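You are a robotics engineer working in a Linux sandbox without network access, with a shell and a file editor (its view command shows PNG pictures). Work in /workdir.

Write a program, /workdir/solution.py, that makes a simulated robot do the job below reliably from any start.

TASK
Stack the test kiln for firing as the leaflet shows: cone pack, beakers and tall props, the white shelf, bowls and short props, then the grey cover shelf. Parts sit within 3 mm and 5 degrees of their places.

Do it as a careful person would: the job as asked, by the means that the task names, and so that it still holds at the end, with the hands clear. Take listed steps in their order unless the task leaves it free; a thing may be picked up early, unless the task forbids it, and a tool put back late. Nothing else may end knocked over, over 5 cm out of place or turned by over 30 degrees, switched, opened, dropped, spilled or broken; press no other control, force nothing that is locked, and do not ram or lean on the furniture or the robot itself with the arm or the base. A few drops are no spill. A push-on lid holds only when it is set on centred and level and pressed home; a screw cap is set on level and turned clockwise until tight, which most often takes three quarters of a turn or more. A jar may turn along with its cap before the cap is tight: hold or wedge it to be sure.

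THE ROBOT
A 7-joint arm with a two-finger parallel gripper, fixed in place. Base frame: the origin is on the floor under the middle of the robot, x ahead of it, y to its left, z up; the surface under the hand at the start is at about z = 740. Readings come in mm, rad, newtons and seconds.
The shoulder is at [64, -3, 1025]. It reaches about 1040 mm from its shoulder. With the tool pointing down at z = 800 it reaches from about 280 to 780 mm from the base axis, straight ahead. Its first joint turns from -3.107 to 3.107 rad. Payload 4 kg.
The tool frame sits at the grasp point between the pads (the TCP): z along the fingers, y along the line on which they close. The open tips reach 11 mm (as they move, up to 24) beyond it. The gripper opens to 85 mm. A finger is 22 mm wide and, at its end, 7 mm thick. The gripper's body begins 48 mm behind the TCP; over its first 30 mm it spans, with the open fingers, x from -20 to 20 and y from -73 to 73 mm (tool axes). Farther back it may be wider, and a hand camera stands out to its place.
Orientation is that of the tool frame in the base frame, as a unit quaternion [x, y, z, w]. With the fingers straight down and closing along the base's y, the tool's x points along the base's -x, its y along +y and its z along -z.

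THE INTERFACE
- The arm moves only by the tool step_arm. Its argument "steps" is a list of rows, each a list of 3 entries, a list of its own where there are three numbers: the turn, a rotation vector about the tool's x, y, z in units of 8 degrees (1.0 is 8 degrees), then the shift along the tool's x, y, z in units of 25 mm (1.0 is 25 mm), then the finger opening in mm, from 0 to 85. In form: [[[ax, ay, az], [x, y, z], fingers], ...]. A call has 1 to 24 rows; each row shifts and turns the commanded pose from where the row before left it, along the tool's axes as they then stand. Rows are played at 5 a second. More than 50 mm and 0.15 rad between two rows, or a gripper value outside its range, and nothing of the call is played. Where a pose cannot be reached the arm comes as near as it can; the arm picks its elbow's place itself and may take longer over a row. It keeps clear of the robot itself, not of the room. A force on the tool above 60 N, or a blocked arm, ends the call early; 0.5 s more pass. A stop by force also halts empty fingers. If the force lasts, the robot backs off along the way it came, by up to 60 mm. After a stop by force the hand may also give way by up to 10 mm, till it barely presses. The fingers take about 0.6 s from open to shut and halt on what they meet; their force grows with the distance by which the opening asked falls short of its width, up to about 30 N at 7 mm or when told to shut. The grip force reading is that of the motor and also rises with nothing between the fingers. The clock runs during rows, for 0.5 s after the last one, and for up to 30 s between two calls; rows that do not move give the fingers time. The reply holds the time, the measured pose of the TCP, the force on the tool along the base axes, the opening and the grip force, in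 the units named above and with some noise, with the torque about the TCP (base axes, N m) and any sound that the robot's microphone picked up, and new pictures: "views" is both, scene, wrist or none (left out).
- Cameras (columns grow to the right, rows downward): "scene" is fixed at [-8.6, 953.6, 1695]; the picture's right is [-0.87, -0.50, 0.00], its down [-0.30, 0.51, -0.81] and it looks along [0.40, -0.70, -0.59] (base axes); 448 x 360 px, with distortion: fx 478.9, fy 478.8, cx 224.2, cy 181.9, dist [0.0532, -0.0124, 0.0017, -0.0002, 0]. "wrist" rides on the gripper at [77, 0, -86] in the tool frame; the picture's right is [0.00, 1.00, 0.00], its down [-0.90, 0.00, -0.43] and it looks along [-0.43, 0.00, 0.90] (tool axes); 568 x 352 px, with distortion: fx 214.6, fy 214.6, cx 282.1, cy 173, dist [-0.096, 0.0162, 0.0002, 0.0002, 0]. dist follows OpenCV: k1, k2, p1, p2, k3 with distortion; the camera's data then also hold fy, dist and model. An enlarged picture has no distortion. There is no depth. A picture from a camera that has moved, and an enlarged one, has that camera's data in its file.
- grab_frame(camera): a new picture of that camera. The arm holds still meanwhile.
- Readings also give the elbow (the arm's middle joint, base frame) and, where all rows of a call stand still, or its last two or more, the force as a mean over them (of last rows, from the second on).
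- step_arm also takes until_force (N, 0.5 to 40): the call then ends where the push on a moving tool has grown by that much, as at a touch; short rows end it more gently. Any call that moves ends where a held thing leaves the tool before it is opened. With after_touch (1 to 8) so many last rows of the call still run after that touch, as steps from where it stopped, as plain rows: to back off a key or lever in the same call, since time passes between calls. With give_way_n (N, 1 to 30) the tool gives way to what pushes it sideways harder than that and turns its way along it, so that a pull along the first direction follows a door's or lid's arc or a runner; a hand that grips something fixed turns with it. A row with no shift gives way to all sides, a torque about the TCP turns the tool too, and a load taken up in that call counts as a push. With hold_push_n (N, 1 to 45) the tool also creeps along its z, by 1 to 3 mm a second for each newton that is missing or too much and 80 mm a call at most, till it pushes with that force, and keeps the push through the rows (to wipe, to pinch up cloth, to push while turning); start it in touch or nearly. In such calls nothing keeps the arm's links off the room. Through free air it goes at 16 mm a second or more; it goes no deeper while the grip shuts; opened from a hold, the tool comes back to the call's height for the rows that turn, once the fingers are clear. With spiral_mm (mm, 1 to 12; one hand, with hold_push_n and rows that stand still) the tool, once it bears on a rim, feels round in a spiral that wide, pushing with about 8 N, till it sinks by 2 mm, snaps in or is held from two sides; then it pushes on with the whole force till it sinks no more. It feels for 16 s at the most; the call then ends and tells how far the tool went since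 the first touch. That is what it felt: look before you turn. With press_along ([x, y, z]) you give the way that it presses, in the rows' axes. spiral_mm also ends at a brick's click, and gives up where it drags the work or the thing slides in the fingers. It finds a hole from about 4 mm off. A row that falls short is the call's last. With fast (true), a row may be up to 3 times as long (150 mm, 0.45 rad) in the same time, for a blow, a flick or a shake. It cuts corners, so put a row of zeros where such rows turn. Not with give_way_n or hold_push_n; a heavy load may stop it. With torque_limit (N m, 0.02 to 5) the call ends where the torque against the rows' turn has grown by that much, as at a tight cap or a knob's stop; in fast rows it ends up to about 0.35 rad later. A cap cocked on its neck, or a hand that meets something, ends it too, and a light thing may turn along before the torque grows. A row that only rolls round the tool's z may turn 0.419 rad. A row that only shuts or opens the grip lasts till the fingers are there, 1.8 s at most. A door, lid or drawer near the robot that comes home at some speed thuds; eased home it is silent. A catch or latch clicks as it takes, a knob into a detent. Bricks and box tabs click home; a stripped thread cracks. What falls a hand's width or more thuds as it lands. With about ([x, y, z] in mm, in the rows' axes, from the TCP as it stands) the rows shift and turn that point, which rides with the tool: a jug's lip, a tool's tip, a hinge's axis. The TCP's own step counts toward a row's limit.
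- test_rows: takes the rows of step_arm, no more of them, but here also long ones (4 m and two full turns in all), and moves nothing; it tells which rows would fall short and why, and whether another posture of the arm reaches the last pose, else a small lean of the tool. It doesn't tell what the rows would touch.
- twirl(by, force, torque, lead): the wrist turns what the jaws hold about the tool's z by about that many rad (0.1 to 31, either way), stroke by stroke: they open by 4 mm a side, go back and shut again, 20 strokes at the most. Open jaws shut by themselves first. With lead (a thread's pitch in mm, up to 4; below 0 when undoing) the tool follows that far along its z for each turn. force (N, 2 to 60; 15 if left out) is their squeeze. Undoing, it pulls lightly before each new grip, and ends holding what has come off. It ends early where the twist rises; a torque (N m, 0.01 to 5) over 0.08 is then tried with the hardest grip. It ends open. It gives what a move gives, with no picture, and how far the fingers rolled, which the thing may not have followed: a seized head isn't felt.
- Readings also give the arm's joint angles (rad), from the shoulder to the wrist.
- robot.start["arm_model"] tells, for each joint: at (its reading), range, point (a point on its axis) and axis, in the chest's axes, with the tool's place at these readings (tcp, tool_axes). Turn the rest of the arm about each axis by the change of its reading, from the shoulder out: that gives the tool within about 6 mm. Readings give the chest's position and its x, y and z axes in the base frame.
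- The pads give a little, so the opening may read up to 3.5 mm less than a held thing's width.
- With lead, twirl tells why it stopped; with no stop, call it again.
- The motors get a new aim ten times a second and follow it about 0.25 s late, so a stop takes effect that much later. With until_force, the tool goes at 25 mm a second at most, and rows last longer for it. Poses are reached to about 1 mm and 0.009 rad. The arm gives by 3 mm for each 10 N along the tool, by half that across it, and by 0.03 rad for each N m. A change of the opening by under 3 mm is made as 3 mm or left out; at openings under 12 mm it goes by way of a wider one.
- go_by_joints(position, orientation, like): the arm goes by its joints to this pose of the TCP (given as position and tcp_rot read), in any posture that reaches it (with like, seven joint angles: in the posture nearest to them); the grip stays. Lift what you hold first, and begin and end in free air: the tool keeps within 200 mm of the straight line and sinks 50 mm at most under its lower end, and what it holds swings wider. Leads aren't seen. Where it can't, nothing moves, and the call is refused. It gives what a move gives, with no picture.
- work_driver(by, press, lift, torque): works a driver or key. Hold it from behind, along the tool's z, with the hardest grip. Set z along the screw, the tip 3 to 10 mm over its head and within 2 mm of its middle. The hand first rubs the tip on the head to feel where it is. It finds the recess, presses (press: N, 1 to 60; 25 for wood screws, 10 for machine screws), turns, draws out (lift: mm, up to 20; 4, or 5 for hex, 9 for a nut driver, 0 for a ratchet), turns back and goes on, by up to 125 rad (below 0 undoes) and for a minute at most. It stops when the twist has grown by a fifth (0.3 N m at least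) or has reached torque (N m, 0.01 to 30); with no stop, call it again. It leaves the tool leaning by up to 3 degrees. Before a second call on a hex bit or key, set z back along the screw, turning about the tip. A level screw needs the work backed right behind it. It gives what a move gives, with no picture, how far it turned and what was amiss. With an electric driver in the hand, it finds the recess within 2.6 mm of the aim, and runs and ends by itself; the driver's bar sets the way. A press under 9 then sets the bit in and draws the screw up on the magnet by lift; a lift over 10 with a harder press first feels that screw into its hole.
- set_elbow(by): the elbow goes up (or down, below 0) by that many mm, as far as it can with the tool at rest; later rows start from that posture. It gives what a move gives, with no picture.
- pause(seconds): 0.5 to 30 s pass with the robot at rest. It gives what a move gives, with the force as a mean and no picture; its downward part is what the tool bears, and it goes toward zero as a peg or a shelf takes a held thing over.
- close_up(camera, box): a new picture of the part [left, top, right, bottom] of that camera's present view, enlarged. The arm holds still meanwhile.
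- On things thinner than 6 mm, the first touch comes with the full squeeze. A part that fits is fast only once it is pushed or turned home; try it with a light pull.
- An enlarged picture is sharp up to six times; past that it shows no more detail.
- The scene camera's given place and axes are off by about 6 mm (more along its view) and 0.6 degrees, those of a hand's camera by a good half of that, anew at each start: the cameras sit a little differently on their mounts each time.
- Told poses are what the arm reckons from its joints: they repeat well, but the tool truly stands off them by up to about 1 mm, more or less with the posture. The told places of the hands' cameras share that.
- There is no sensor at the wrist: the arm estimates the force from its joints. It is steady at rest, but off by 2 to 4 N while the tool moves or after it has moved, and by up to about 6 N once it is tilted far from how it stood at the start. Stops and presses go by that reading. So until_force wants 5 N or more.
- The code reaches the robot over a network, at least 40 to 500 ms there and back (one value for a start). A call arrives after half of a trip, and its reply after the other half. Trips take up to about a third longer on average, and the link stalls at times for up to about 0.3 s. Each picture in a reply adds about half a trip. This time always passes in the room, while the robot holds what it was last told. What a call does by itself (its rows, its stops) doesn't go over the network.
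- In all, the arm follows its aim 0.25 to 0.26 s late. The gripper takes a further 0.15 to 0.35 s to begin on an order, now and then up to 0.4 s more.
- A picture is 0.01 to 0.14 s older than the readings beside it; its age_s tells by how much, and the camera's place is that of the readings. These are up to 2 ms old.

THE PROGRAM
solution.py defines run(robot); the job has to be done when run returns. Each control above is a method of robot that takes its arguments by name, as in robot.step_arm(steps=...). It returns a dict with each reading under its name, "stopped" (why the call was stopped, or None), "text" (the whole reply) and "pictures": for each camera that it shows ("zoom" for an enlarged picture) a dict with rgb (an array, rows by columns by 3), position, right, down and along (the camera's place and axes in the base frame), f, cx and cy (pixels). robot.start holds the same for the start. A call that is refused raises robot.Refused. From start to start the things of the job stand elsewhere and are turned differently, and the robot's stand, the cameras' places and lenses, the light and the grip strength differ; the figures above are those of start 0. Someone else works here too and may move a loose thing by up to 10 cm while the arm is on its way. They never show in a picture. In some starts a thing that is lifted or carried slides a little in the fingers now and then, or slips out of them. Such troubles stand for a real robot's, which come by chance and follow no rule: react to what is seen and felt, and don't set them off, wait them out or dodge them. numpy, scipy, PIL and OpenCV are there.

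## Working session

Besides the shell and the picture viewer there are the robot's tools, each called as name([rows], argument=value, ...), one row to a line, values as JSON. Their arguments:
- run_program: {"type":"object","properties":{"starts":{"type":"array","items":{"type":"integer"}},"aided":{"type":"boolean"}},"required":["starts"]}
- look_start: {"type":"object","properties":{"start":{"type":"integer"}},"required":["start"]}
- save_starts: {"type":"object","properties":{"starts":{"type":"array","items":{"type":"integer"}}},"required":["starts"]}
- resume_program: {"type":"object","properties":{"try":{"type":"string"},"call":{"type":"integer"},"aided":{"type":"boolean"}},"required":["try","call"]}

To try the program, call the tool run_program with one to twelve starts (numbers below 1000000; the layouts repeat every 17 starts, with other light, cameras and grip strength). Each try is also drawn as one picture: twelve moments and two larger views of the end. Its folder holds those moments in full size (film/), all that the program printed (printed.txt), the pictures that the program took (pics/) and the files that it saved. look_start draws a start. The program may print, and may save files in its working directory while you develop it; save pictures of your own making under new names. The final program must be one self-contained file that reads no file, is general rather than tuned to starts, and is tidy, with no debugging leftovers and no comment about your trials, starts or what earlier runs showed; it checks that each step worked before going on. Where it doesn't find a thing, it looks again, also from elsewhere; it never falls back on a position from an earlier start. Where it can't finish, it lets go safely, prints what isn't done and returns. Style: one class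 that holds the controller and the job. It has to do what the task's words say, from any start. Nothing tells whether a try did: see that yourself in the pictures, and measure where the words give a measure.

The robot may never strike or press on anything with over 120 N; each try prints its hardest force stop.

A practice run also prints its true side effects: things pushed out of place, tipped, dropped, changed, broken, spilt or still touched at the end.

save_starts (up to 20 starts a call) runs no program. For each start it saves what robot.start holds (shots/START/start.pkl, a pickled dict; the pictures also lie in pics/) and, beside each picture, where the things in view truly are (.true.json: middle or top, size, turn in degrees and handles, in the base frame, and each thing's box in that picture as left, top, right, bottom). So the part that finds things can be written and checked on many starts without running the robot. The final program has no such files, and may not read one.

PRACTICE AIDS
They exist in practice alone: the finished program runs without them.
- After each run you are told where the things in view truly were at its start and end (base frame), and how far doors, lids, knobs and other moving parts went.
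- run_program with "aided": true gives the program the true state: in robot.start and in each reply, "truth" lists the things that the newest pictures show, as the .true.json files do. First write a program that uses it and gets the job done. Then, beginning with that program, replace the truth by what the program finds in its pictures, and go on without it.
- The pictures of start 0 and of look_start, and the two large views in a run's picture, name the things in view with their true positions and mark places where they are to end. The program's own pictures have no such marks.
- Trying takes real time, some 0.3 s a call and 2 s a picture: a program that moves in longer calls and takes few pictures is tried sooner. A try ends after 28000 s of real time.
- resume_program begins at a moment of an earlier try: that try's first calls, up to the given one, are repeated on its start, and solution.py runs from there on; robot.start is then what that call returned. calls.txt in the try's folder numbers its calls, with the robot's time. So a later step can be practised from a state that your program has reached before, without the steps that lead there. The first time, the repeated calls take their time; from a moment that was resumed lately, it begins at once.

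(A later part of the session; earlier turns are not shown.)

```bash
cd /workdir; ls; wc -l dev/*.py solution.py; cat dev/build.sh; cat dev/core.py
```

```text
dev
pics
runs
sheet.py
shots
solution.py
start0
v
   106 dev/aid.py
  1260 dev/all.py
     1 dev/arm.py
    70 dev/base.py
    29 dev/c1.py
    10 dev/c2.py
     9 dev/c3.py
    41 dev/c4.py
     7 dev/c5.py
   526 dev/core.py
    23 dev/e1.py
    27 dev/e2.py
    15 dev/e3.py
    16 dev/e4.py
    16 dev/e5.py
     5 dev/e6.py
    15 dev/e7.py
    32 dev/feas.py
   445 dev/job.py
    11 dev/lv.py
    37 dev/m1.py
    47 dev/m2.py
    15 dev/m3.py
    20 dev/meas.py
    29 dev/off.py
   290 dev/see.py
    44 dev/spy.py
    10 dev/tr.py
  1304 solution.py
  4460 total
#!/bin/bash
cd /workdir
python3 - <<'P'
s=open('dev/core.py').read().replace("    #SEE\n",open('dev/see.py').read())
import os
if os.path.exists('dev/job.py'): s+=open('dev/job.py').read()
open('dev/all.py','w').write(s)
P
"""Stacks the test kiln for firing. Lengths are in mm, angles in rad."""
from types import SimpleNamespace as Record

import cv2
import numpy as np
from scipy.ndimage import gaussian_filter1d
from scipy.optimize import least_squares
from scipy.spatial.transform import Rotation

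DEG = np.pi / 180
UP = np.array([0.0, 0.0, 1.0])
FINGERS_DOWN = np.diag([1.0, -1.0, -1.0])
THIRDS = np.array([0, 120, 240]) * DEG

TABLE_Z = 740.0
TABLE_FRONT, TABLE_BACK, TABLE_HALF = 440.0, 300.0, 685.0
KILN_HEIGHT, KILN_RADIUS = 60.0, 131.0
COLLAR_CIRCLE, COLLAR_RADIUS, COLLAR_HEIGHT = 76.0, 18.5, 7.0
BEAKER_CIRCLE, BOWL_CIRCLE = 64.0, 68.6
BEAKER_RING = 22.4
BEAKER_PLACES = {"blue beaker": 180 * DEG, "yellow beaker": 60 * DEG, "green beaker": -60 * DEG}
SHELF_HOLE, SPOKE_WIDTH, REST_HEIGHT, REST_RADIUS = 42.2, 16.0, 30.0, 60.0
PACK_SIZE = np.array([44.0, 20.0, 12.0])
CONE_PLACES, CONE_PROFILE = (-13, 0, 13), [(4.8, 12), (1.5, 46)]
LEAFLET_FOOT, LEAFLET_SLANT, LEAFLET_SPAN = 225.0, 33 * DEG, 280.0
# Upright cylinders (x, y, top, radius) in the kiln's frame: its body, collars and feet, its hood and the hood's handle.
FIXTURES = np.array([(0, 0, 0, KILN_RADIUS)]
                    + [(COLLAR_CIRCLE * np.cos(a), COLLAR_CIRCLE * np.sin(a), COLLAR_HEIGHT, COLLAR_RADIUS) for a in THIRDS]
                    + [(x, y, 6 - KILN_HEIGHT, 18) for x in (-105, 105) for y in (-105, 105)]
                    + [(260, -540, 192, 141)] + [(107, y, 120, 22) for y in (-570, -550, -530, -510)])

# A profile is a list of (radius, height). A colour is a range of hue in degrees and a least saturation.
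BEAKER = dict(shape="round", height=58.0, radius=23.0, hold=13.0,
              profile=[(18, 0), (20.8, 11), (23, 58), (19.2, 58)])
PROP = dict(shape="round", radius=13.0, hold=14.0, colour=(60, 78, 0.2))
SHELF = dict(shape="shelf", height=9.0, radius=95.0, colour=None)
KINDS = {
    "cone pack": Record(shape="pack", height=46.0, radius=24.0, colour=(43, 61, 0.2)),
    "blue beaker": Record(colour=(195, 255, 0.1), **BEAKER),
    "yellow beaker": Record(colour=(76, 100, 0.2), **BEAKER),
    "green beaker": Record(colour=(105, 180, 0.07), **BEAKER),
    "tall prop": Record(height=74.0, profile=[(7.3, 1.8), (13, 0.8), (13, 72.6), (7.3, 72.2)], **PROP),
    "white shelf": Record(**SHELF),
    "bowl": Record(shape="round", height=32.0, radius=23.0, hold=10.0, colour=(15, 46, 0.17),
                   profile=[(15.1, 0), (21.9, 11.6), (23, 32), (19.3, 32)]),
    "short prop": Record(height=50.0, profile=[(7.3, 1.8), (13, 0.8), (13, 48.6), (7.3, 48.2)], **PROP),
    "grey shelf": Record(**SHELF),
}
PARTS = (["cone pack", *BEAKER_PLACES] + ["tall prop"] * 3 + ["white shelf"]
         + ["bowl"] * 3 + ["short prop"] * 3 + ["grey shelf"])
GOOD_FIT = 0.6
# Rounds of camera places over the table, in the kiln's frame: (x, y) and the height.
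SURVEYS = [([(-110, -300), (-110, 0), (-110, 280), (110, 230), (110, 0), (110, -270)], 330),
           ([(40, -470), (-200, -440), (-220, -150), (-220, 150), (-200, 440), (40, 450), (150, 130), (150, -130)], 300)]


class KilnStacker:
    """Controller and job. A hand pose is (x, y, z, yaw, roll, lean): the hand camera
    stands out toward yaw, and lean swings the fingertips toward that side."""

    def __init__(self, robot):
        self.robot = robot
        self.reading = robot.start
        self.opening = 85.0
        self.held = None
        self.things = []
        self.rests = []
        self.places = []
        self.kiln = None
        self.table = TABLE_Z
        self.mount = np.zeros(6)
        self.cast = np.zeros(2)
        self.models = {name: self.edge_model(kind) for name, kind in KINDS.items()}
        model = robot.start["arm_model"]
        joints = np.array(model["point"])
        self.shoulder = np.array([*joints[0, :2], joints[1, 2]]) + robot.start["chest position"]
        self.upper_arm = np.linalg.norm(joints[3] - joints[1])
        self.forearm = np.linalg.norm(joints[5] - joints[3])
        self.hand_length = np.linalg.norm(model["tcp"] - joints[5])
        self.lens = robot.start["pictures"]["wrist"]
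        turn = self.measured_turn()
        self.eye = (self.lens["position"] - np.array(self.reading["position"])) @ turn
        self.eye_axes = self.picture_axes(self.lens) @ turn

    # ---- geometry ----

    @staticmethod
    def wrap(angle):
        return (angle + np.pi) % (2 * np.pi) - np.pi

    @staticmethod
    def heading(angle):
        return np.stack([np.cos(angle), np.sin(angle), np.zeros_like(angle)], -1)

    @staticmethod
    def spin(angle):
        return Rotation.from_rotvec(angle * UP).as_matrix()

    @staticmethod
    def turn_of(pose):
        return Rotation.from_euler("ZXY", np.asarray(pose)[..., 3:] * [1, 1, -1]).as_matrix() @ FINGERS_DOWN

    def azimuth(self, point):
        return np.arctan2(point[..., 1] - self.shoulder[1], point[..., 0] - self.shoulder[0])

    def pose_of(self, point, turn):
        angles = Rotation.from_matrix(turn @ FINGERS_DOWN).as_euler("ZXY") * [1, 1, -1]
        outward = self.azimuth(point)
        angles[..., 0] = outward + self.wrap(angles[..., 0] - outward)
        return np.concatenate([point, angles], -1)

    def measured_turn(self):
        return Rotation.from_quat(self.reading["tcp_rot"]).as_matrix()

    def pose(self):
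        return self.pose_of(np.array(self.reading["position"]), self.measured_turn())

    @staticmethod
    def raised(pose, by):
        return pose + np.array([0, 0, by, 0, 0, 0])

    # ---- what the arm reaches and what the hand would touch ----

    def wrist(self, poses):
        return poses[..., :3] - self.hand_length * self.turn_of(poses)[..., 2] - self.shoulder

    def stretch(self, load):
        """The least and the greatest distance from shoulder to wrist; a shelf is too heavy for a straight arm."""
        heavy = load is not None and KINDS[load.kind].shape == "shelf"
        return 275.0, self.upper_arm + self.forearm - (27 if heavy else 7)

    def reachable(self, poses, load=None):
        """Whether the arm takes these poses with its elbow up and its joints off their stops."""
        turn, wrist = self.turn_of(poses), self.wrist(poses)
        least, most = self.stretch(load)
        span = np.linalg.norm(wrist, axis=-1)
        outward = self.heading(np.arctan2(wrist[..., 1], wrist[..., 0]))
        dip = np.arccos(np.clip((span**2 + self.forearm**2 - self.upper_arm**2) / (2 * span * self.forearm), -1, 1))
        pitch = (np.arcsin(wrist[..., 2] / span) - dip)[..., None]
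        forearm = np.cos(pitch) * outward + np.sin(pitch) * UP
        bend = np.arccos(np.clip((forearm * turn[..., 2]).sum(-1), -1, 1))
        hinge = np.cross(forearm, turn[..., 2]) / np.maximum(np.sin(bend), 1e-6)[..., None]
        return ((span > least - 1) & (span < most + 1) & (bend > 0.3) & (bend < 1.95)
                & ((hinge * np.cross(UP, outward)).sum(-1) > -0.2)
                & ((hinge * turn[..., 1]).sum(-1) < 0.87))

    def within_reach(self, poses):
        """The poses, shifted level toward or away from the shoulder as far as the arm's length demands."""
        wrist = self.wrist(poses)
        flat = np.linalg.norm(wrist[..., :2], axis=-1)
        low, high = (np.sqrt(np.maximum(span**2 - wrist[..., 2] ** 2, 0)) for span in self.stretch(self.held and self.held.thing))
        poses = poses.copy()
        poses[..., :2] += wrist[..., :2] * (np.clip(flat, low, high) / flat - 1)[..., None]
        return poses

    @staticmethod
    def tip(opening):
        """How far the fingertips reach beyond the TCP: they swing on links of 57.5 mm."""
        return np.sqrt(57.5**2 - (opening / 2 - 5.7) ** 2) - 33.0

    def hand_shape(self, opening):
        """Balls (x, y, z, radius) in the tool frame that cover the hand and the wrist."""
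        tip, gap = self.tip(opening), opening / 2
        half = [(x, gap + y, tip - back, 0) for back in (0, 9, 18, 27, 36)
                for x, y in ((-11, 0), (11, 0), (-11, 7.5), (11, 7.5),
                             (-7, 7.5 + back / 4.5), (0, 7.5 + back / 4.5), (7, 7.5 + back / 4.5))]
        half += [(x, gap + y, tip - back, 8) for x in (-12, 0, 12) for y, back in ((8, 45), (17, 47), (25, 51))]
        half += [(x, y, z, 10) for x in (-7, 7)
                 for y, z in np.linspace((gap + 25, tip - 51), (50 + gap / 3, -88), 4)[1:]]
        half += [(x, y, -58, 10) for x in (-10, 10) for y in (8, 24)]
        half += [(-48, 11, z, 18) for z in (-92, -115)] + [(62, y, -155, 28) for y in (10, 28)]
        half = np.array(half, float)
        middle = [(0, 0, -100, 40), (83, 0, -98, 25), (58, 0, -115, 18)]
        middle += [(0, 0, z, 49) for z in (-140, -180, -220, -260, -310)]
        return np.vstack([half, half * [1, -1, 1, 1], middle])

    def outline(self, thing):
        """Balls (x, y, z, radius) in the thing's own frame that cover it."""
        kind = KINDS[thing.kind]
        if kind.shape == "pack":
            return np.array([(x, 0, 6, 13) for x in (-13, 0, 13)]
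                            + [(x, 0, z, 5) for x in (-13, 0, 13) for z in (22, 32, 42)], float)
        if kind.shape == "shelf":
            rim = self.heading(np.arange(0, 360, 10) * DEG)
            return np.vstack([np.column_stack([rim * r + UP, np.full(len(rim), 8)]) for r in (88, 62, 35)])
        rim = self.heading(np.arange(0, 360, 30) * DEG) * (kind.radius - 3)
        return np.vstack([np.column_stack([rim + z * UP, np.full(len(rim), 3)])
                          for z in np.linspace(3, kind.height - 3, 4)])

    def obstacles(self, without=None):
        """Upright cylinders (x, y, top, radius) for all that stands on the table."""
        if self.kiln is None:
            return np.array([[0.0, 0.0, self.table, 0.0]])
        posts = [(*(self.kiln.point + self.kiln.turn @ post[:3]), post[3]) for post in FIXTURES] + self.rests
        for thing in self.things:
            kind = KINDS[thing.kind]
            if thing is without:
                continue
            if thing.turn[2, 2] > 0.99 and kind.shape != "pack":
                posts.append((*(thing.point + kind.height * UP), kind.radius))
                if thing.kind == "white shelf":
                    collars = thing.point + COLLAR_CIRCLE * self.heading(THIRDS) @ thing.turn.T
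                    posts += [(*(collar + (kind.height + COLLAR_HEIGHT) * UP), COLLAR_RADIUS) for collar in collars]
            else:
                balls = self.outline(thing)
                middles = balls[:, :3] @ thing.turn.T + thing.point
                posts += [(*(middle + r * UP), r) for middle, r in zip(middles, balls[:, 3])]
        return np.array(posts)

    def carried(self, poses, balls):
        return np.einsum("nij,kj->nki", self.turn_of(poses), balls[:, :3]) + poses[:, None, :3]

    def lowest(self, poses, balls):
        return (self.carried(poses, balls)[..., 2] - balls[:, 3]).min(1)

    def clearance(self, poses, balls, without=None, ground=-np.inf):
        """For each pose, the least distance between the balls that ride on the tool and all that rises above the ground."""
        posts = self.obstacles(without).astype(np.float32)
        points = self.carried(poses, balls)
        x, y, z = np.moveaxis(points.astype(np.float32), -1, 0)
        gap = np.full_like(z, 1e3)
        if self.kiln is not None:
            behind = (points - self.kiln.point) @ self.kiln.turn
            board = (LEAFLET_FOOT - behind[..., 0]) * np.cos(LEAFLET_SLANT) + (z - self.table) * np.sin(LEAFLET_SLANT)
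            gap = np.maximum(board, abs(behind[..., 1]) - LEAFLET_SPAN)
        for px, py, top, radius in posts[posts[:, 2] > ground + 2.5]:
            beside, above = np.hypot(x - px, y - py) - radius, z - top
            gap = np.minimum(gap, np.where((beside > 0) & (above > 0), np.hypot(beside, above), np.maximum(beside, above)))
        return (gap - balls[:, 3]).min(1)

    def moving_shape(self):
        balls = self.hand_shape(self.opening if self.held is None else self.held.width)
        if self.held is None:
            return balls
        load = self.outline(self.held.thing)
        load[:, :3] = load[:, :3] @ self.held.turn.T + self.held.point
        return np.vstack([balls, load])

    # ---- moving ----

    def play(self, poses, **options):
        """Plays the poses as rows; tells whether all of them ran."""
        for first in range(0, len(poses), 24):
            point, turn = np.array(self.reading["position"]), self.measured_turn()
            rows = []
            for pose in poses[first:first + 24]:
                goal = self.turn_of(pose)
                swing = Rotation.from_matrix(turn.T @ goal).as_rotvec() / (8 * DEG)
                rows.append([swing.tolist(), (turn.T @ (pose[:3] - point) / 25).tolist(), float(self.opening)])
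                point, turn = pose[:3], goal
            self.reading = self.robot.step_arm(steps=rows, **options)
            if self.reading["stopped"]:
                return False
        return True

    def pace(self, path, step):
        """Poses along the path, one for each row, that start and end gently and rest at the end."""
        legs = np.diff(path, axis=0)
        rows = np.maximum(np.linalg.norm(legs[:, :3], axis=1) / step, np.linalg.norm(legs[:, 3:], axis=1) / 0.125)
        along = np.concatenate([[0], np.cumsum(rows + 1e-9)])
        count = int(np.ceil(along[-1])) + 1
        strides = np.minimum(np.minimum(np.arange(1, count + 1), np.arange(count, 0, -1)) / 2, 1)
        marks = np.concatenate([np.cumsum(strides) / strides.sum(), [1, 1]]) * along[-1]
        return np.column_stack([np.interp(marks, along, column) for column in path.T])

    def straight(self, goal, step=25.0, **options):
        path = self.within_reach(np.linspace(self.pose(), goal, 12))
        path[0], path[-1] = self.pose(), goal
        return self.play(self.pace(path, step), **options)

    def settle(self, goal):
        for _ in range(2):
            error = self.pose() - goal
            if np.linalg.norm(error[:3]) < 1.0 and np.linalg.norm(error[3:]) < 0.012:
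                break
            if np.linalg.norm(error[:3]) > 15 or not self.play(np.array([goal + error / 3] * 3)):
                return False
        return np.linalg.norm(self.pose()[:3] - goal[:3]) < 3

    def route(self, goal):
        """A path to the goal: up, round the shoulder at the lowest height that clears everything, and down."""
        start, balls = self.pose(), self.moving_shape()
        without = self.held and self.held.thing
        across = np.linspace(start, goal, 30)
        ends = np.array([start[:2], goal[:2]]) - self.shoulder[:2]
        reach = np.linspace(*np.linalg.norm(ends, axis=1), 30)
        bearing = np.linspace(*np.arctan2(ends[:, 1], ends[:, 0]), 30)
        across[:, :2] = self.shoulder[:2] + reach[:, None] * self.heading(bearing)[:, :2]
        slope = across[:, 2].copy()
        for height in np.arange(slope.min(), slope.max() + 400, 10):
            across[:, 2] = np.maximum(slope, height)
            poses = self.within_reach(across)
            if (self.lowest(poses, balls).min() > self.table + KINDS["tall prop"].height + 12
                    and self.clearance(poses, balls, without).min() > (27 if self.held else 18)):
                break
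        path = self.within_reach(np.vstack([np.linspace(start, across[0], 8), across, np.linspace(across[-1], goal, 8)]))
        path[0], path[-1] = start, goal
        return path

    def travel(self, goal):
        """Goes to the goal over all that stands in the way; tells whether the hand got there."""
        for attempt in range(3):
            if attempt == 2:
                self.unfold()
            elif abs(self.reading["joint angles"][2]) > 0.8:
                self.reading = self.robot.set_elbow(by=300)
            arrived = self.play(self.pace(self.route(goal), 32.0 if self.held else 44.0))
            if self.held and not self.holds():
                return False
            if arrived and self.near(self.pose(), goal, 10, 0.08):
                return True
        return False

    def near(self, pose, other, shift, turn):
        return np.linalg.norm(pose[:3] - other[:3]) < shift and np.linalg.norm(self.wrap(pose[3:] - other[3:])) < turn

    def descend(self, goal, height):
        """Lines up at this height over the goal and goes down to it, or until the hand meets something."""
        path = np.array([self.pose(), self.raised(goal, height), goal])
        return self.play(self.pace(path, 5.0), until_force=12) and self.settle(goal)

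    def rise(self, by, step=10.0):
        return self.straight(self.within_reach(self.raised(self.pose(), by)), step)

    def holds(self):
        return self.reading["width"] > self.held.width - 6

    def fingers(self, opening):
        self.opening = opening
        self.reading = self.robot.step_arm(steps=[[[0, 0, 0], [0, 0, 0], float(opening)]] * 3)

    def unfold(self):
        """Takes the arm, high over the table, to its plain posture: elbow up, camera outward."""
        start = self.pose()
        self.rise(max(0, self.table + 400 - start[2]), 40)
        outward = float(np.clip(self.azimuth(start), -0.5, 0.5))
        goal = np.array([*(self.shoulder + 460 * self.heading(outward))[:2], self.table + 440, outward, 0, 0])
        self.reading = self.robot.go_by_joints(
            position=goal[:3].tolist(), orientation=Rotation.from_matrix(self.turn_of(goal)).as_quat().tolist(),
            like=[outward, 0.3, 0.0, 1.2, 0.0, 1.6, 0.0])

    # ---- the hand camera ----

    @staticmethod
    def picture_axes(picture):
        left, _, right = np.linalg.svd([picture["right"], picture["down"], picture["along"]])
        return left @ right

    def eye_pose(self, eye, yaw, lean):
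        """The hand pose that puts the camera at eye."""
        pose = np.array([*eye, yaw, 0, lean])
        pose[:3] -= self.turn_of(pose) @ self.eye
        return self.within_reach(pose)

    def look(self, points=None):
        """A picture from where the hand stands, enlarged on these points if there are any."""
        height, width = self.lens["rgb"].shape[:2]
        box = [0, 0, width, height]
        if points is not None:
            local = ((points - self.reading["position"]) @ self.measured_turn() - self.eye) @ self.eye_axes.T
            flat = local[:, :2] / np.maximum(local[:, 2:], 20)
            flat /= 1 - self.lens["dist"][0] * (flat**2).sum(1, keepdims=True)
            pixels = flat * self.lens["f"] + [self.lens["cx"], self.lens["cy"]]
            low = np.clip(pixels.min(0) - 6, 0, [width - 60, height - 40])
            box = [*low, *np.clip(pixels.max(0) + 6, low + [60, 40], [width, height])]
        reply = self.robot.close_up(camera="wrist", box=[int(edge) for edge in box])
        picture = reply["pictures"]["zoom"]
        axes = self.picture_axes(picture)
        turn = axes.T @ self.eye_axes
        return self.develop(Record(rgb=picture["rgb"].astype(np.float32), eye=np.array(picture["position"]), axes=axes,
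                                   f=picture["f"], middle=np.array([picture["cx"], picture["cy"]]),
                                   tcp=np.array(self.reading["position"]), turn=turn, width=self.reading["width"]))

    def camera(self, view, mount=None):
        """Where the camera truly stood, and its axes."""
        mount = self.mount if mount is None else mount
        return view.eye + mount[:3] @ view.axes, Rotation.from_rotvec(mount[3:]).as_matrix() @ view.axes

    def project(self, view, points, mount=None):
        eye, axes = self.camera(view, mount)
        local = (points - eye) @ axes.T
        return local[..., :2] / np.maximum(local[..., 2:], 1) * view.f + view.middle

    @staticmethod
    def sample(image, pixels, outside=0.0):
        grid = pixels.astype(np.float32).reshape(-1, pixels.shape[-2], 2)
        values = cv2.remap(image, grid[..., 0], grid[..., 1], cv2.INTER_LINEAR, borderValue=(outside,) * 4)
        return values.reshape(pixels.shape[:-1] + image.shape[2:])

    def unhidden(self, view):
        """1 where the hand does not hide the picture."""
        mask = np.ones(view.rgb.shape[:2], np.float32)
        tip, gap = self.tip(view.width), view.width / 2
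        blocks = [[(x, y, z) for x in (-24, 24) for y in (-80, 80) for z in (-46, -60)]]
        for side in (-1, 1):
            blocks.append([(x, side * (gap + y), tip + z) for x in (-12.5, 12.5)
                           for y, z in ((-1.5, 1.5), (9, 1.5), (17, -38), (-1.5, -38))])
            blocks.append([(x, side * (gap + y), tip + z) for x in (-21, 21)
                           for y, z in ((0, -36), (30, -38), (38, -75), (-gap / 2, -75))])
        for block in blocks:
            corners = self.project(view, np.array(block) @ view.turn.T + view.tcp)
            cv2.fillConvexPoly(mask, cv2.convexHull(np.clip(corners, -9000, 9000).astype(np.int32)), 0)
        return mask

    def floor_plan(self, view, image, corner, size, z, cell):
        """The image as it falls on the level plane at z; rows run along x and columns along y."""
        x, y = np.meshgrid(*(corner[i] + np.arange(0, size[i], cell) for i in (0, 1)), indexing="ij")
        return self.sample(image, self.project(view, np.stack([x, y, np.full_like(x, z)], -1)))

    @staticmethod
    def ring_mean(plan, inner, outer, cell):
        """At each cell, the mean of the plan between two radii."""
        reach = int(np.ceil(outer / cell)) + 1
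        radius = np.hypot(*np.mgrid[-reach:reach + 1, -reach:reach + 1]) * cell
        kernel = np.clip(np.minimum(radius - inner, outer - radius) / cell + 0.5, 0, 1).astype(np.float32)
        return cv2.filter2D(plan, -1, kernel / kernel.sum(), borderType=cv2.BORDER_CONSTANT)

    def circle(self, radius, z=0.0, centre=(0, 0, 0), count=48):
        """Points on a level circle and the outward directions there."""
        outward = self.heading(np.arange(count) * 2 * np.pi / count)
        return centre + outward * radius + z * UP, outward

    # ---- the kiln ----

    def find_kiln(self, view):
        """The kiln floor, roughly: a pale, warm disc with a blue, a yellow and a green ring."""
        corner, size, cell = np.array([250.0, -900.0]), (800, 1800), 4.0
        floor = self.table + KILN_HEIGHT
        plan = self.floor_plan(view, view.rgb * view.clear[..., None], corner, size, floor, cell)
        pale = plan[..., :2].mean(-1) / np.median(plan[plan.min(-1) > 0])
        pale = np.clip((pale - 1.15) / 0.25, 0, 1).astype(np.float32)
        score = (np.minimum(self.ring_mean(pale, -9, 45, cell), self.ring_mean(pale, 98, 122, cell))
                 - self.ring_mean(pale, 136, 160, cell))
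        if score.max() < 0.5:
            return None
        return np.array([*(corner + cell * np.array(np.unravel_index(score.argmax(), score.shape))), floor])

    def orient_kiln(self, view, centre):
        """The floor's pose from its three painted rings."""
        cell, corner = 1.0, centre[:2] - 130
        plan = np.log(self.floor_plan(view, view.rgb, corner, (260, 260), centre[2], cell) + 8)
        tints = {"blue beaker": plan[..., 2] - plan[..., 0], "green beaker": plan[..., 1] - plan[..., 0],
                 "yellow beaker": plan[..., 0] - plan[..., 2]}
        scores = {}
        for name, tint in tints.items():
            beside = np.maximum(self.ring_mean(tint, 14, 18, cell), self.ring_mean(tint, 27, 31, cell))
            scores[name] = cv2.dilate(self.ring_mean(tint, 20.5, 24.5, cell) - beside, np.ones((3, 3)))
        yaws = np.arange(0, 360, 1.5) * DEG
        shifts = np.mgrid[-24:25, -24:25].reshape(2, -1).T
        total = []
        for name, bearing in BEAKER_PLACES.items():
            cells = np.rint(130 + shifts + BEAKER_CIRCLE * self.heading(yaws + bearing)[:, None, :2]).astype(int)
            total.append(np.sqrt(np.maximum(scores[name][cells[..., 0], cells[..., 1]], 0)))
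        total = np.mean(total, 0) + np.min(total, 0)
        yaw, shift = np.unravel_index(total.argmax(), total.shape)
        if total.max() < 0.4:
            return None
        return Record(point=centre + [*shifts[shift], 0], turn=self.spin(yaws[yaw]))

    def painted_rings(self, view, reach):
        """Points of the kiln's painted rings: in the kiln's frame, the way across there, and the pixels."""
        rings = [self.circle(BEAKER_RING, 0, self.heading(a) * BEAKER_CIRCLE) for a in BEAKER_PLACES.values()]
        points, across = (np.vstack(part) for part in zip(*rings))
        offsets = np.arange(-reach, reach + 0.1, 0.2)
        lines = (points[:, None] + offsets[:, None] * across[:, None]) @ self.kiln.turn.T + self.kiln.point
        pixels = self.project(view, lines)
        colours = self.sample(view.rgb, pixels)
        paint = np.linalg.norm(colours - np.median(colours, 1, keepdims=True), axis=-1)
        weights = np.maximum(paint - paint.max(1, keepdims=True) / 2, 0)
        good = ((self.sample(view.clear, pixels).min(1) > 0.9) & (paint.max(1) > 20)
                & ((weights > 0).sum(1) < 26))
        found = (weights[good, :, None] * pixels[good]).sum(1) / weights[good].sum(1)[:, None]
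        return points[good], across[good], found

    def calibrate(self, views):
        """Fits the kiln's pose and the way the camera sits on its mount to the painted rings in all views."""
        values = np.array([*self.mount, *self.kiln.point, Rotation.from_matrix(self.kiln.turn).as_rotvec()[2]])
        for reach in (12, 9, 6, 6):
            marks = [self.painted_rings(view, reach) for view in views]
            if sum(len(mark[0]) > 40 for mark in marks) < 3:
                return False

            def misfit(x):
                errors = [x[:3] / 25, x[3:6] * 25, [(x[8] - TABLE_Z - KILN_HEIGHT) / 25]]
                for view, (points, across, pixels) in zip(views, marks):
                    eye, axes = self.camera(view, x[:6])
                    rays = np.column_stack([(pixels - view.middle) / view.f, np.ones(len(pixels))]) @ axes
                    seen = (eye + rays * ((x[8] - eye[2]) / rays[:, 2:]) - x[6:9]) @ self.spin(x[9])
                    errors.append((np.linalg.norm(seen - points + BEAKER_RING * across, axis=1) - BEAKER_RING) / 3)
                return np.concatenate(errors)

            fit = least_squares(misfit, values, loss="soft_l1", f_scale=0.15, x_scale="jac")
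            values = fit.x
            self.mount = values[:6]
            self.kiln = Record(point=values[6:9], turn=self.spin(values[9]))
        self.table = values[8] - KILN_HEIGHT
        return 3 * np.median(abs(fit.fun)) < 0.5

    def measure_kiln(self):
        """Finds the kiln and calibrates the camera on it."""
        for side in (0, -250, 250, -450, 450):
            eye = np.array([self.shoulder[0] + 520, self.pose()[1] * 0.5 + side, self.table + 560])
            self.travel(self.eye_pose(eye, 0.0, 18 * DEG))
            overview = self.look()
            centre = self.find_kiln(overview)
            if centre is None:
                continue
            rim = self.circle(110, 0, centre)[0]
            views = []
            outward = self.azimuth(centre)
            for shift, height, yaw, lean in ((0, 250, 0, 22), (130, 270, 0, 15), (-130, 270, 0, 15), (0, 240, -95, 8),
                                             (0, 210, 0, 0), (0, 240, 95, 8), (0, 200, 0, 38)):
                yaw, lean = outward + yaw * DEG, lean * DEG
                slant = np.tan(21 * DEG - lean) * self.heading(yaw)
                eye = centre + height * (UP + slant) + shift * self.heading(outward + np.pi / 2)
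                self.travel(self.eye_pose(eye, yaw, lean))
                views.append(self.look(rim))
            self.kiln = self.orient_kiln(views[0], centre)
            if self.kiln is not None and self.calibrate(views):
                table = self.project(overview, np.vstack([self.circle(r, -KILN_HEIGHT, centre)[0] for r in (170, 200, 230)]))
                self.cast = np.median(self.chroma(self.sample(overview.rgb, table)[self.sample(overview.clear, table) > 0.9]), 0)
                return True
            self.kiln, self.mount, self.table = None, np.zeros(6), TABLE_Z
        return False

    #SEE
```

```bash
cd /workdir; cat dev/see.py
```

```text
    # ---- the parts' shapes ----

    @staticmethod
    def loft(rings, painted):
        """Points on the edges of the surface through these closed rings. Each row holds the point, the way along
        the edge, the normals on its two sides, whether it is a crease and whether it has the part's colour."""
        rings = np.array(rings, float)
        ahead = np.roll(rings, -1, axis=1)
        normals = np.cross(ahead[1:] - rings[:-1], rings[1:] - ahead[:-1])
        normals /= np.linalg.norm(normals, axis=-1, keepdims=True)
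        rows = []
        for i, j in np.ndindex(len(rings) - 2, rings.shape[1]):
            edges = [(ahead[i + 1, j], normals[i, j], i in (0, len(rings) - 3))]
            if i + 3 < len(rings):
                edges.append((rings[i + 2, j], normals[i + 1, j - 1], False))
            for end, beside, outermost in edges:
                start, normal = rings[i + 1, j], normals[i + 1, j]
                count, crease = int(np.ceil(np.linalg.norm(end - start) / 4.2)), outermost or beside @ normal < 0.75
                rows += [[*(start + (end - start) * (k + 0.5) / count), *((end - start) / count), *beside, *normal, crease, painted]
                         for k in range(count)]
        return np.array(rows)

    def edge_model(self, kind):
        def solid(rings, painted=True):
            first, last = ((ring + ring.mean(0)) / 2 for ring in (rings[0], rings[-1]))
            return self.loft([first, *rings, last], painted)

        if kind.shape == "round":
            return solid([self.circle(radius * 1.002, z, count=36)[0] for radius, z in kind.profile])
        if kind.shape == "pack":
            base = np.array([(1, 1, 0), (-1, 1, 0), (-1, -1, 0), (1, -1, 0)]) * PACK_SIZE / 2
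            corners = self.heading(THIRDS - np.pi / 2)
            cones = [solid([corners * radius + (x, 0, z) for radius, z in CONE_PROFILE], False) for x in CONE_PLACES]
            return np.vstack([solid([base + 0.5 * UP, base + (PACK_SIZE[2] - 0.5) * UP]), *cones])
        edge = np.arcsin(SPOKE_WIDTH / 2 / SHELF_HOLE)
        window = np.vstack([SHELF_HOLE * self.heading(np.linspace(120 * DEG - edge, edge, 16)),
                            SPOKE_WIDTH / np.sqrt(3) * self.heading(60 * DEG)])
        wider = 2 * window - window.mean(0)
        top = kind.height * UP
        parts = [self.loft(np.array([wider, window, window + top, wider + top]) @ self.spin(a).T, False) for a in THIRDS]
        return np.vstack([solid([self.circle(kind.radius, z, count=72)[0] for z in (0, kind.height)], False), *parts])

    # ---- seeing the parts ----

    @staticmethod
    def chroma(rgb):
        red, green, blue = np.moveaxis(np.log(rgb + 6), -1, 0)
        return np.stack([red - green, (red + green) / 2 - blue], -1)

    def develop(self, view):
        """Adds to a picture what the search for parts works on."""
        smooth = cv2.GaussianBlur(view.rgb, (0, 0), np.clip(view.f / 400, 0.5, 1.3))
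        tint = (self.chroma(smooth) - self.cast).astype(np.float32)
        view.tone, view.clear = np.log(smooth + 12), self.unhidden(view)
        view.hue = np.degrees(np.arctan2(tint[..., 1], tint[..., 0])) % 360
        view.saturation = np.linalg.norm(tint, axis=-1)
        return view

    @staticmethod
    def colour(view, name):
        """How much each pixel has the colour of this kind of part."""
        if KINDS[name].colour is None:
            return np.ones_like(view.hue)
        low, high, pale = KINDS[name].colour
        return np.clip((view.saturation / pale - 1) / 0.75, 0, 1) * np.clip(np.minimum(view.hue - low, high - view.hue) / 4 + 0.6, 0, 1)

    def in_sight(self, points, eye, posts):
        """Whether none of the upright cylinders stands between these points and the camera above them."""
        rays, offsets = (eye - points)[:, None], posts[:, :2] - points[:, None, :2]
        below = (posts[:, 2] - 2 - points[:, 2:]) / np.maximum(rays[..., 2], 1)
        nearest = np.clip((offsets * rays[..., :2]).sum(-1) / ((rays[..., :2] ** 2).sum(-1) + 1e-6), 0, np.clip(below, 0, 1))
        return ~((below > 0) & (np.linalg.norm(offsets - nearest[..., None] * rays[..., :2], axis=-1) < posts[:, 3])).any(1)

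    def contour(self, thing, view, posts):
        """The thing's edges that the camera sees: points in the base frame, the way across them in the picture,
        their lengths as seen, and the pixels to a millimetre."""
        model, eye = self.models[thing.kind], self.camera(view)[0]
        sight = (eye - thing.point) @ thing.turn - model[:, :3]
        front, back = ((model[:, k:k + 3] * sight).sum(1) > 0 for k in (6, 9))
        model = model[(front != back) | (front & (model[:, 12] > 0))]
        points = model[:, :3] @ thing.turn.T + thing.point
        along = self.project(view, points + model[:, 3:6] @ thing.turn.T) - self.project(view, points)
        length = np.linalg.norm(along, axis=1) + 1e-6
        scale = view.f / max((thing.point - eye) @ view.axes[2], 40)
        return Record(points=points, across=along[:, ::-1] * [1, -1] / length[:, None], painted=model[:, 13] > 0, scale=scale,
                      weight=np.minimum(length / scale, 5) * self.in_sight(points, eye, posts), whole=np.minimum(length / scale, 5).sum())

    def likeness(self, thing, views, posts, shifts=np.zeros((1, 3)), slack=1.3):
        """For each shift of the thing, the share of its contour that shows as an edge of its colour, and how many
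        whole views of it that share rests on."""
        found, seen = np.zeros(len(shifts)), np.zeros(len(shifts))
        for view in views:
            edges = self.contour(thing, view, posts)
            pixels = self.project(view, edges.points + shifts[:, None])
            weight = edges.weight * self.sample(view.clear, pixels) / edges.whole
            if not weight.any():
                continue
            step, colour = edges.across * max(1.2, slack * edges.scale), self.colour(view, thing.kind)
            contrast = np.linalg.norm(self.sample(view.tone, pixels + step) - self.sample(view.tone, pixels - step), axis=-1)
            painted = np.maximum(self.sample(colour, pixels + step), self.sample(colour, pixels - step))
            found += (weight * np.minimum(contrast / 0.3, 1) * np.where(edges.painted, painted, 1)).sum(1)
            seen += weight.sum(1)
        return found / (seen + 0.05), seen

    @staticmethod
    def shifted(thing, twist, pivot):
        turn = Rotation.from_rotvec(twist[3:]).as_matrix()
        return Record(kind=thing.kind, point=pivot + turn @ (thing.point - pivot) + twist[:3], turn=turn @ thing.turn)

    def refine(self, thing, views, posts, freedom, pivot=None, prior=None):
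        """Fits the thing's contour to the edges in the pictures. Each row of freedom is a way in which it may
        differ from its pose so far: a shift and a turn about the pivot, as large as is to be expected."""
        pivot = thing.point if pivot is None else pivot
        amounts = np.zeros(len(freedom)) if prior is None else prior
        fitted = self.shifted(thing, amounts @ freedom, pivot)
        for reach in (3.0, 2.0, 1.2, 0.8):
            slopes, gaps, weights = [], [], []
            for view in views:
                edges = self.contour(fitted, view, posts)
                span = max(1.6, reach * edges.scale)
                offsets = np.linspace(-span, span, 25)
                pixels = self.project(view, edges.points)
                lines = pixels[:, None] + offsets[:, None] * edges.across[:, None]
                step = edges.across[:, None] * 0.8
                contrast = np.linalg.norm(self.sample(view.tone, lines + step) - self.sample(view.tone, lines - step), axis=-1)
                best = (contrast * (1 - 0.6 * (offsets / span) ** 2)).argmax(1)[:, None]
                peak = np.maximum(contrast - 0.7 * np.take_along_axis(contrast, best, 1), 1e-9)
                peak *= abs(offsets - offsets[best]) < 2
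                moves = freedom[:, None, :3] + np.cross(freedom[:, None, 3:], edges.points - pivot)
                slope = ((self.project(view, edges.points + 0.01 * moves) - pixels) * edges.across).sum(-1).T * 100
                blur = np.hypot(0.5, 0.15 * edges.scale)
                slopes.append(slope / blur)
                gaps.append((peak * offsets).sum(1) / peak.sum(1) / blur)
                weights.append(edges.weight / 12 * self.sample(view.clear, lines).min(1) * np.clip(contrast.max(1) / 0.15 - 0.2, 0, 1))
            slopes, gaps, weights = np.vstack(slopes), np.concatenate(gaps), np.concatenate(weights)
            change = np.zeros(len(freedom))
            for _ in range(5):
                trust = weights / (1 + ((gaps - slopes @ change) / (1.2 * reach)) ** 2)
                change = np.linalg.solve(slopes.T * trust @ slopes + np.eye(len(freedom)), slopes.T * trust @ gaps - amounts)
            amounts = amounts + change
            fitted = self.shifted(thing, amounts @ freedom, pivot)
        return fitted

    def postures(self, name, fallen):
        """The ways in which a part stands, or lies when it has fallen: its turn and its origin's height over the ground."""
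        kind, yaws = KINDS[name], np.arange(0, 360, 15) * DEG
        if not fallen:
            return [(self.spin(yaw), 0.0) for yaw in {"round": yaws[:1], "pack": yaws[:12], "shelf": yaws[:8]}[kind.shape]]
        if kind.shape == "round":
            (low_radius, low), (high_radius, high) = kind.profile[1:3]
            tipped = Rotation.from_euler("y", np.pi / 2 - np.arctan2(high_radius - low_radius, high - low)).as_matrix()
        else:
            tipped = Rotation.from_euler("x", np.pi / 2).as_matrix()
        lift = -(self.models[name][:, :3] @ tipped[2]).min()
        if "prop" in name:
            return [(self.spin(yaw) @ tipped, lift) for yaw in yaws[:12]]
        return [(self.spin(yaw) @ tipped, lift) for yaw in yaws] + [(FINGERS_DOWN, kind.height)] * (kind.shape == "round")

    @staticmethod
    def resting(name, spot, turn, lift):
        """A part in this posture with its middle over the spot."""
        return Record(kind=name, point=spot + lift * UP - turn[:, 2] * [1, 1, 0] * KINDS[name].height / 2, turn=turn)

    @staticmethod
    def middle(thing):
        return thing.point + thing.turn[:, 2] * KINDS[thing.kind].height / 2

    def best_fit(self, guesses, views, posts, reach, loose=False):
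        """The guess that fits the pictures best once it is shifted by up to reach and refined, with its likeness.
        A loose thing may also be tilted or stand higher or lower."""
        steps = np.linspace(-reach, reach, 2 * int(np.ceil(reach / 3)) + 1)
        shifts = np.stack(np.meshgrid(steps, steps, 0), -1).reshape(-1, 3)
        rough = []
        for guess in guesses:
            share, seen = self.likeness(guess, views, posts, shifts, 2.0)
            share *= np.minimum(seen / (0.7 * seen.max() + 1e-6), 1)
            rough.append((share.max(), Record(kind=guess.kind, point=guess.point + shifts[share.argmax()], turn=guess.turn)))
        fits = []
        for _, guess in sorted(rough, key=lambda pair: -pair[0])[:3]:
            spins = KINDS[guess.kind].shape != "round" or abs(guess.turn[2, 2]) < 0.9
            freedom = np.diag([4, 4, 6 * loose, 0.15 * loose, 0.15 * loose, 0.15 * spins])
            fit = self.refine(guess, views, posts, freedom, self.middle(guess))
            fit.likeness, fit.seen = (value[0] for value in self.likeness(fit, views, posts))
            fits.append(fit)
        return max(fits, key=lambda fit: fit.likeness)

    def on_table(self, points):
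        local = (points - self.kiln.point) @ self.kiln.turn
        return (local[..., 0] > -TABLE_FRONT) & (local[..., 0] < TABLE_BACK) & (abs(local[..., 1]) < TABLE_HALF)

    def plans(self, views, images, z, centre, half, cell):
        """The mean of one image from each view on the level plane at z, where the hand does not hide it."""
        corner, size = centre[:2] - half, 2 * np.asarray(half)
        seen = sum(self.floor_plan(view, view.clear, corner, size, z, cell) for view in views)
        total = sum(self.floor_plan(view, view.clear * image, corner, size, z, cell) for view, image in zip(views, images))
        cells = np.stack(np.meshgrid(*(corner[i] + np.arange(0, size[i], cell) for i in (0, 1)), z, indexing="ij"), -1)[:, :, 0]
        return total / np.maximum(seen, 0.5), seen, cells

    @staticmethod
    def peaks(score, cells, least, apart, count):
        spots = []
        while len(spots) < count and score.max() > least:
            spots.append(cells[np.unravel_index(score.argmax(), score.shape)])
            score = np.where(np.linalg.norm(cells - spots[-1], axis=-1) < apart, -np.inf, score)
        return spots

    def supports(self):
        """The level surfaces that small parts come to rest on, highest first: middle and radius."""
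        shelves = [(thing.point + KINDS[thing.kind].height * UP, KINDS[thing.kind].radius)
                   for thing in self.things if KINDS[thing.kind].shape == "shelf"]
        levels = shelves + [(self.kiln.point, KILN_RADIUS), (self.kiln.point - KILN_HEIGHT * UP, TABLE_HALF * 1.5)]
        return sorted(levels, key=lambda level: -level[0][2])

    def coloured_spots(self, name, views):
        """Spots on the supports where the pictures show the colour of this kind of part, and no known part explains it."""
        images = []
        for view in views:
            images.append(self.colour(view, name))
            for thing in self.things:
                if KINDS[thing.kind].colour == KINDS[name].colour:
                    pixels = self.project(view, self.models[thing.kind][:, :3] @ thing.turn.T + thing.point)
                    cv2.fillConvexPoly(images[-1], cv2.convexHull(np.clip(pixels, -9000, 9000).astype(np.int32)), 0)
        spots = []
        for centre, radius in self.supports():
            share, seen, cells = self.plans(views, images, centre[2] + 11, centre, [min(radius, TABLE_FRONT), min(radius, TABLE_HALF)], 3.0)
            score = self.ring_mean(share, -9, 12, 3.0) * np.minimum(0.6 + 0.2 * seen, 1)
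            score *= self.on_table(cells) & (np.linalg.norm((cells - centre)[..., :2], axis=-1) < radius)
            if radius > KILN_RADIUS:
                score *= np.linalg.norm((cells - self.kiln.point)[..., :2], axis=-1) > KILN_RADIUS
            spots += [spot - 11 * UP for spot in self.peaks(score, cells, 0.25, 26, 10)]
        return sorted(spots, key=lambda spot: spot[2])

    def shelf_spots(self, views):
        """Spots where the pictures show a pale disc with a darker middle, at the heights at which shelves lie."""
        spots = []
        for z in (self.table + REST_HEIGHT, self.kiln.point[2] + 100):
            light, seen, cells = self.plans(views, [view.tone.mean(-1) for view in views], z + 9, self.kiln.point, [TABLE_FRONT, TABLE_HALF], 3.0)
            light = np.where(seen > 0.5, light, np.median(light[seen > 0.5]))
            hole, inner, outer, beyond = (self.ring_mean(light, *radii, 3.0) for radii in ((18, 38), (47, 62), (78, 90), (100, 112)))
            score = np.minimum(inner - hole, 2 * (outer - beyond)) * self.on_table(cells)
            spots += [spot - 9 * UP for spot in self.peaks(score, cells, 0.08, 100, 3)]
        return spots

    def overlaps(self, thing):
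        balls = self.outline(thing)[:, :3] @ thing.turn.T + thing.point
        return any(np.linalg.norm(balls[:, None] - (self.outline(other)[:, :3] @ other.turn.T + other.point), axis=-1).min() < 3.5
                   or np.linalg.norm(self.middle(thing) - self.middle(other)) < 20 for other in self.things)

    def missing(self):
        return [name for name in KINDS if sum(thing.kind == name for thing in self.things) < PARTS.count(name)]

    def find_parts(self, views):
        """Adds to the known things those missing ones that the pictures show, standing or fallen."""
        if any(KINDS[name].shape == "shelf" for name in self.missing()):
            for spot in self.shelf_spots(views):
                guesses = [Record(kind="white shelf", point=spot, turn=turn) for turn, _ in self.postures("white shelf", False)]
                fit = self.best_fit(guesses, views, self.obstacles(), 9)
                if fit.likeness < GOOD_FIT:
                    fit = self.best_fit([fit], views, self.obstacles(), 9, loose=True)
                fit.kind = self.shelf_kind(fit, views)
                self.admit(fit)
        for fallen in (False, True):
            for colour in dict.fromkeys(KINDS[name].colour for name in self.missing() if KINDS[name].colour):
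                names = [name for name in KINDS if KINDS[name].colour == colour]
                for spot in self.coloured_spots(names[0], views):
                    if not set(names) & set(self.missing()):
                        break
                    near = sorted(views, key=lambda view: -self.likeness(Record(kind=names[0], point=spot, turn=np.eye(3)), [view], self.obstacles())[1][0]
                                  + np.linalg.norm(view.eye - spot) / 1000)[:3]
                    guesses = [self.resting(name, spot, *posture) for name in names for posture in self.postures(name, fallen)]
                    self.admit(self.best_fit(guesses, near, self.obstacles(), 21))

    def shelf_kind(self, shelf, views):
        """Tells the shelves apart by how light they are against the table."""
        ratios = []
        for view in views:
            face = self.project(view, self.circle(55, 9)[0] @ shelf.turn.T + shelf.point)
            around = self.project(view, self.circle(190, 0, shelf.point * [1, 1, 0] + self.table * UP)[0])
            lights = [self.sample(view.tone, pixels).mean(-1)[self.sample(view.clear, pixels) > 0.9] for pixels in (face, around)]
            if min(map(len, lights)) > 12:
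                ratios.append(np.median(lights[0]) - np.median(lights[1]))
        return "white shelf" if ratios and np.median(ratios) > 0.47 else "grey shelf"

    def admit(self, fit):
        ok = fit.likeness > GOOD_FIT and fit.seen > 0.3 and fit.kind in self.missing() and not self.overlaps(fit)
        self.note('admit', fit, ok) #DEV
        if ok:
            fit.place, fit.inspected = None, False
            self.things.append(fit)
```

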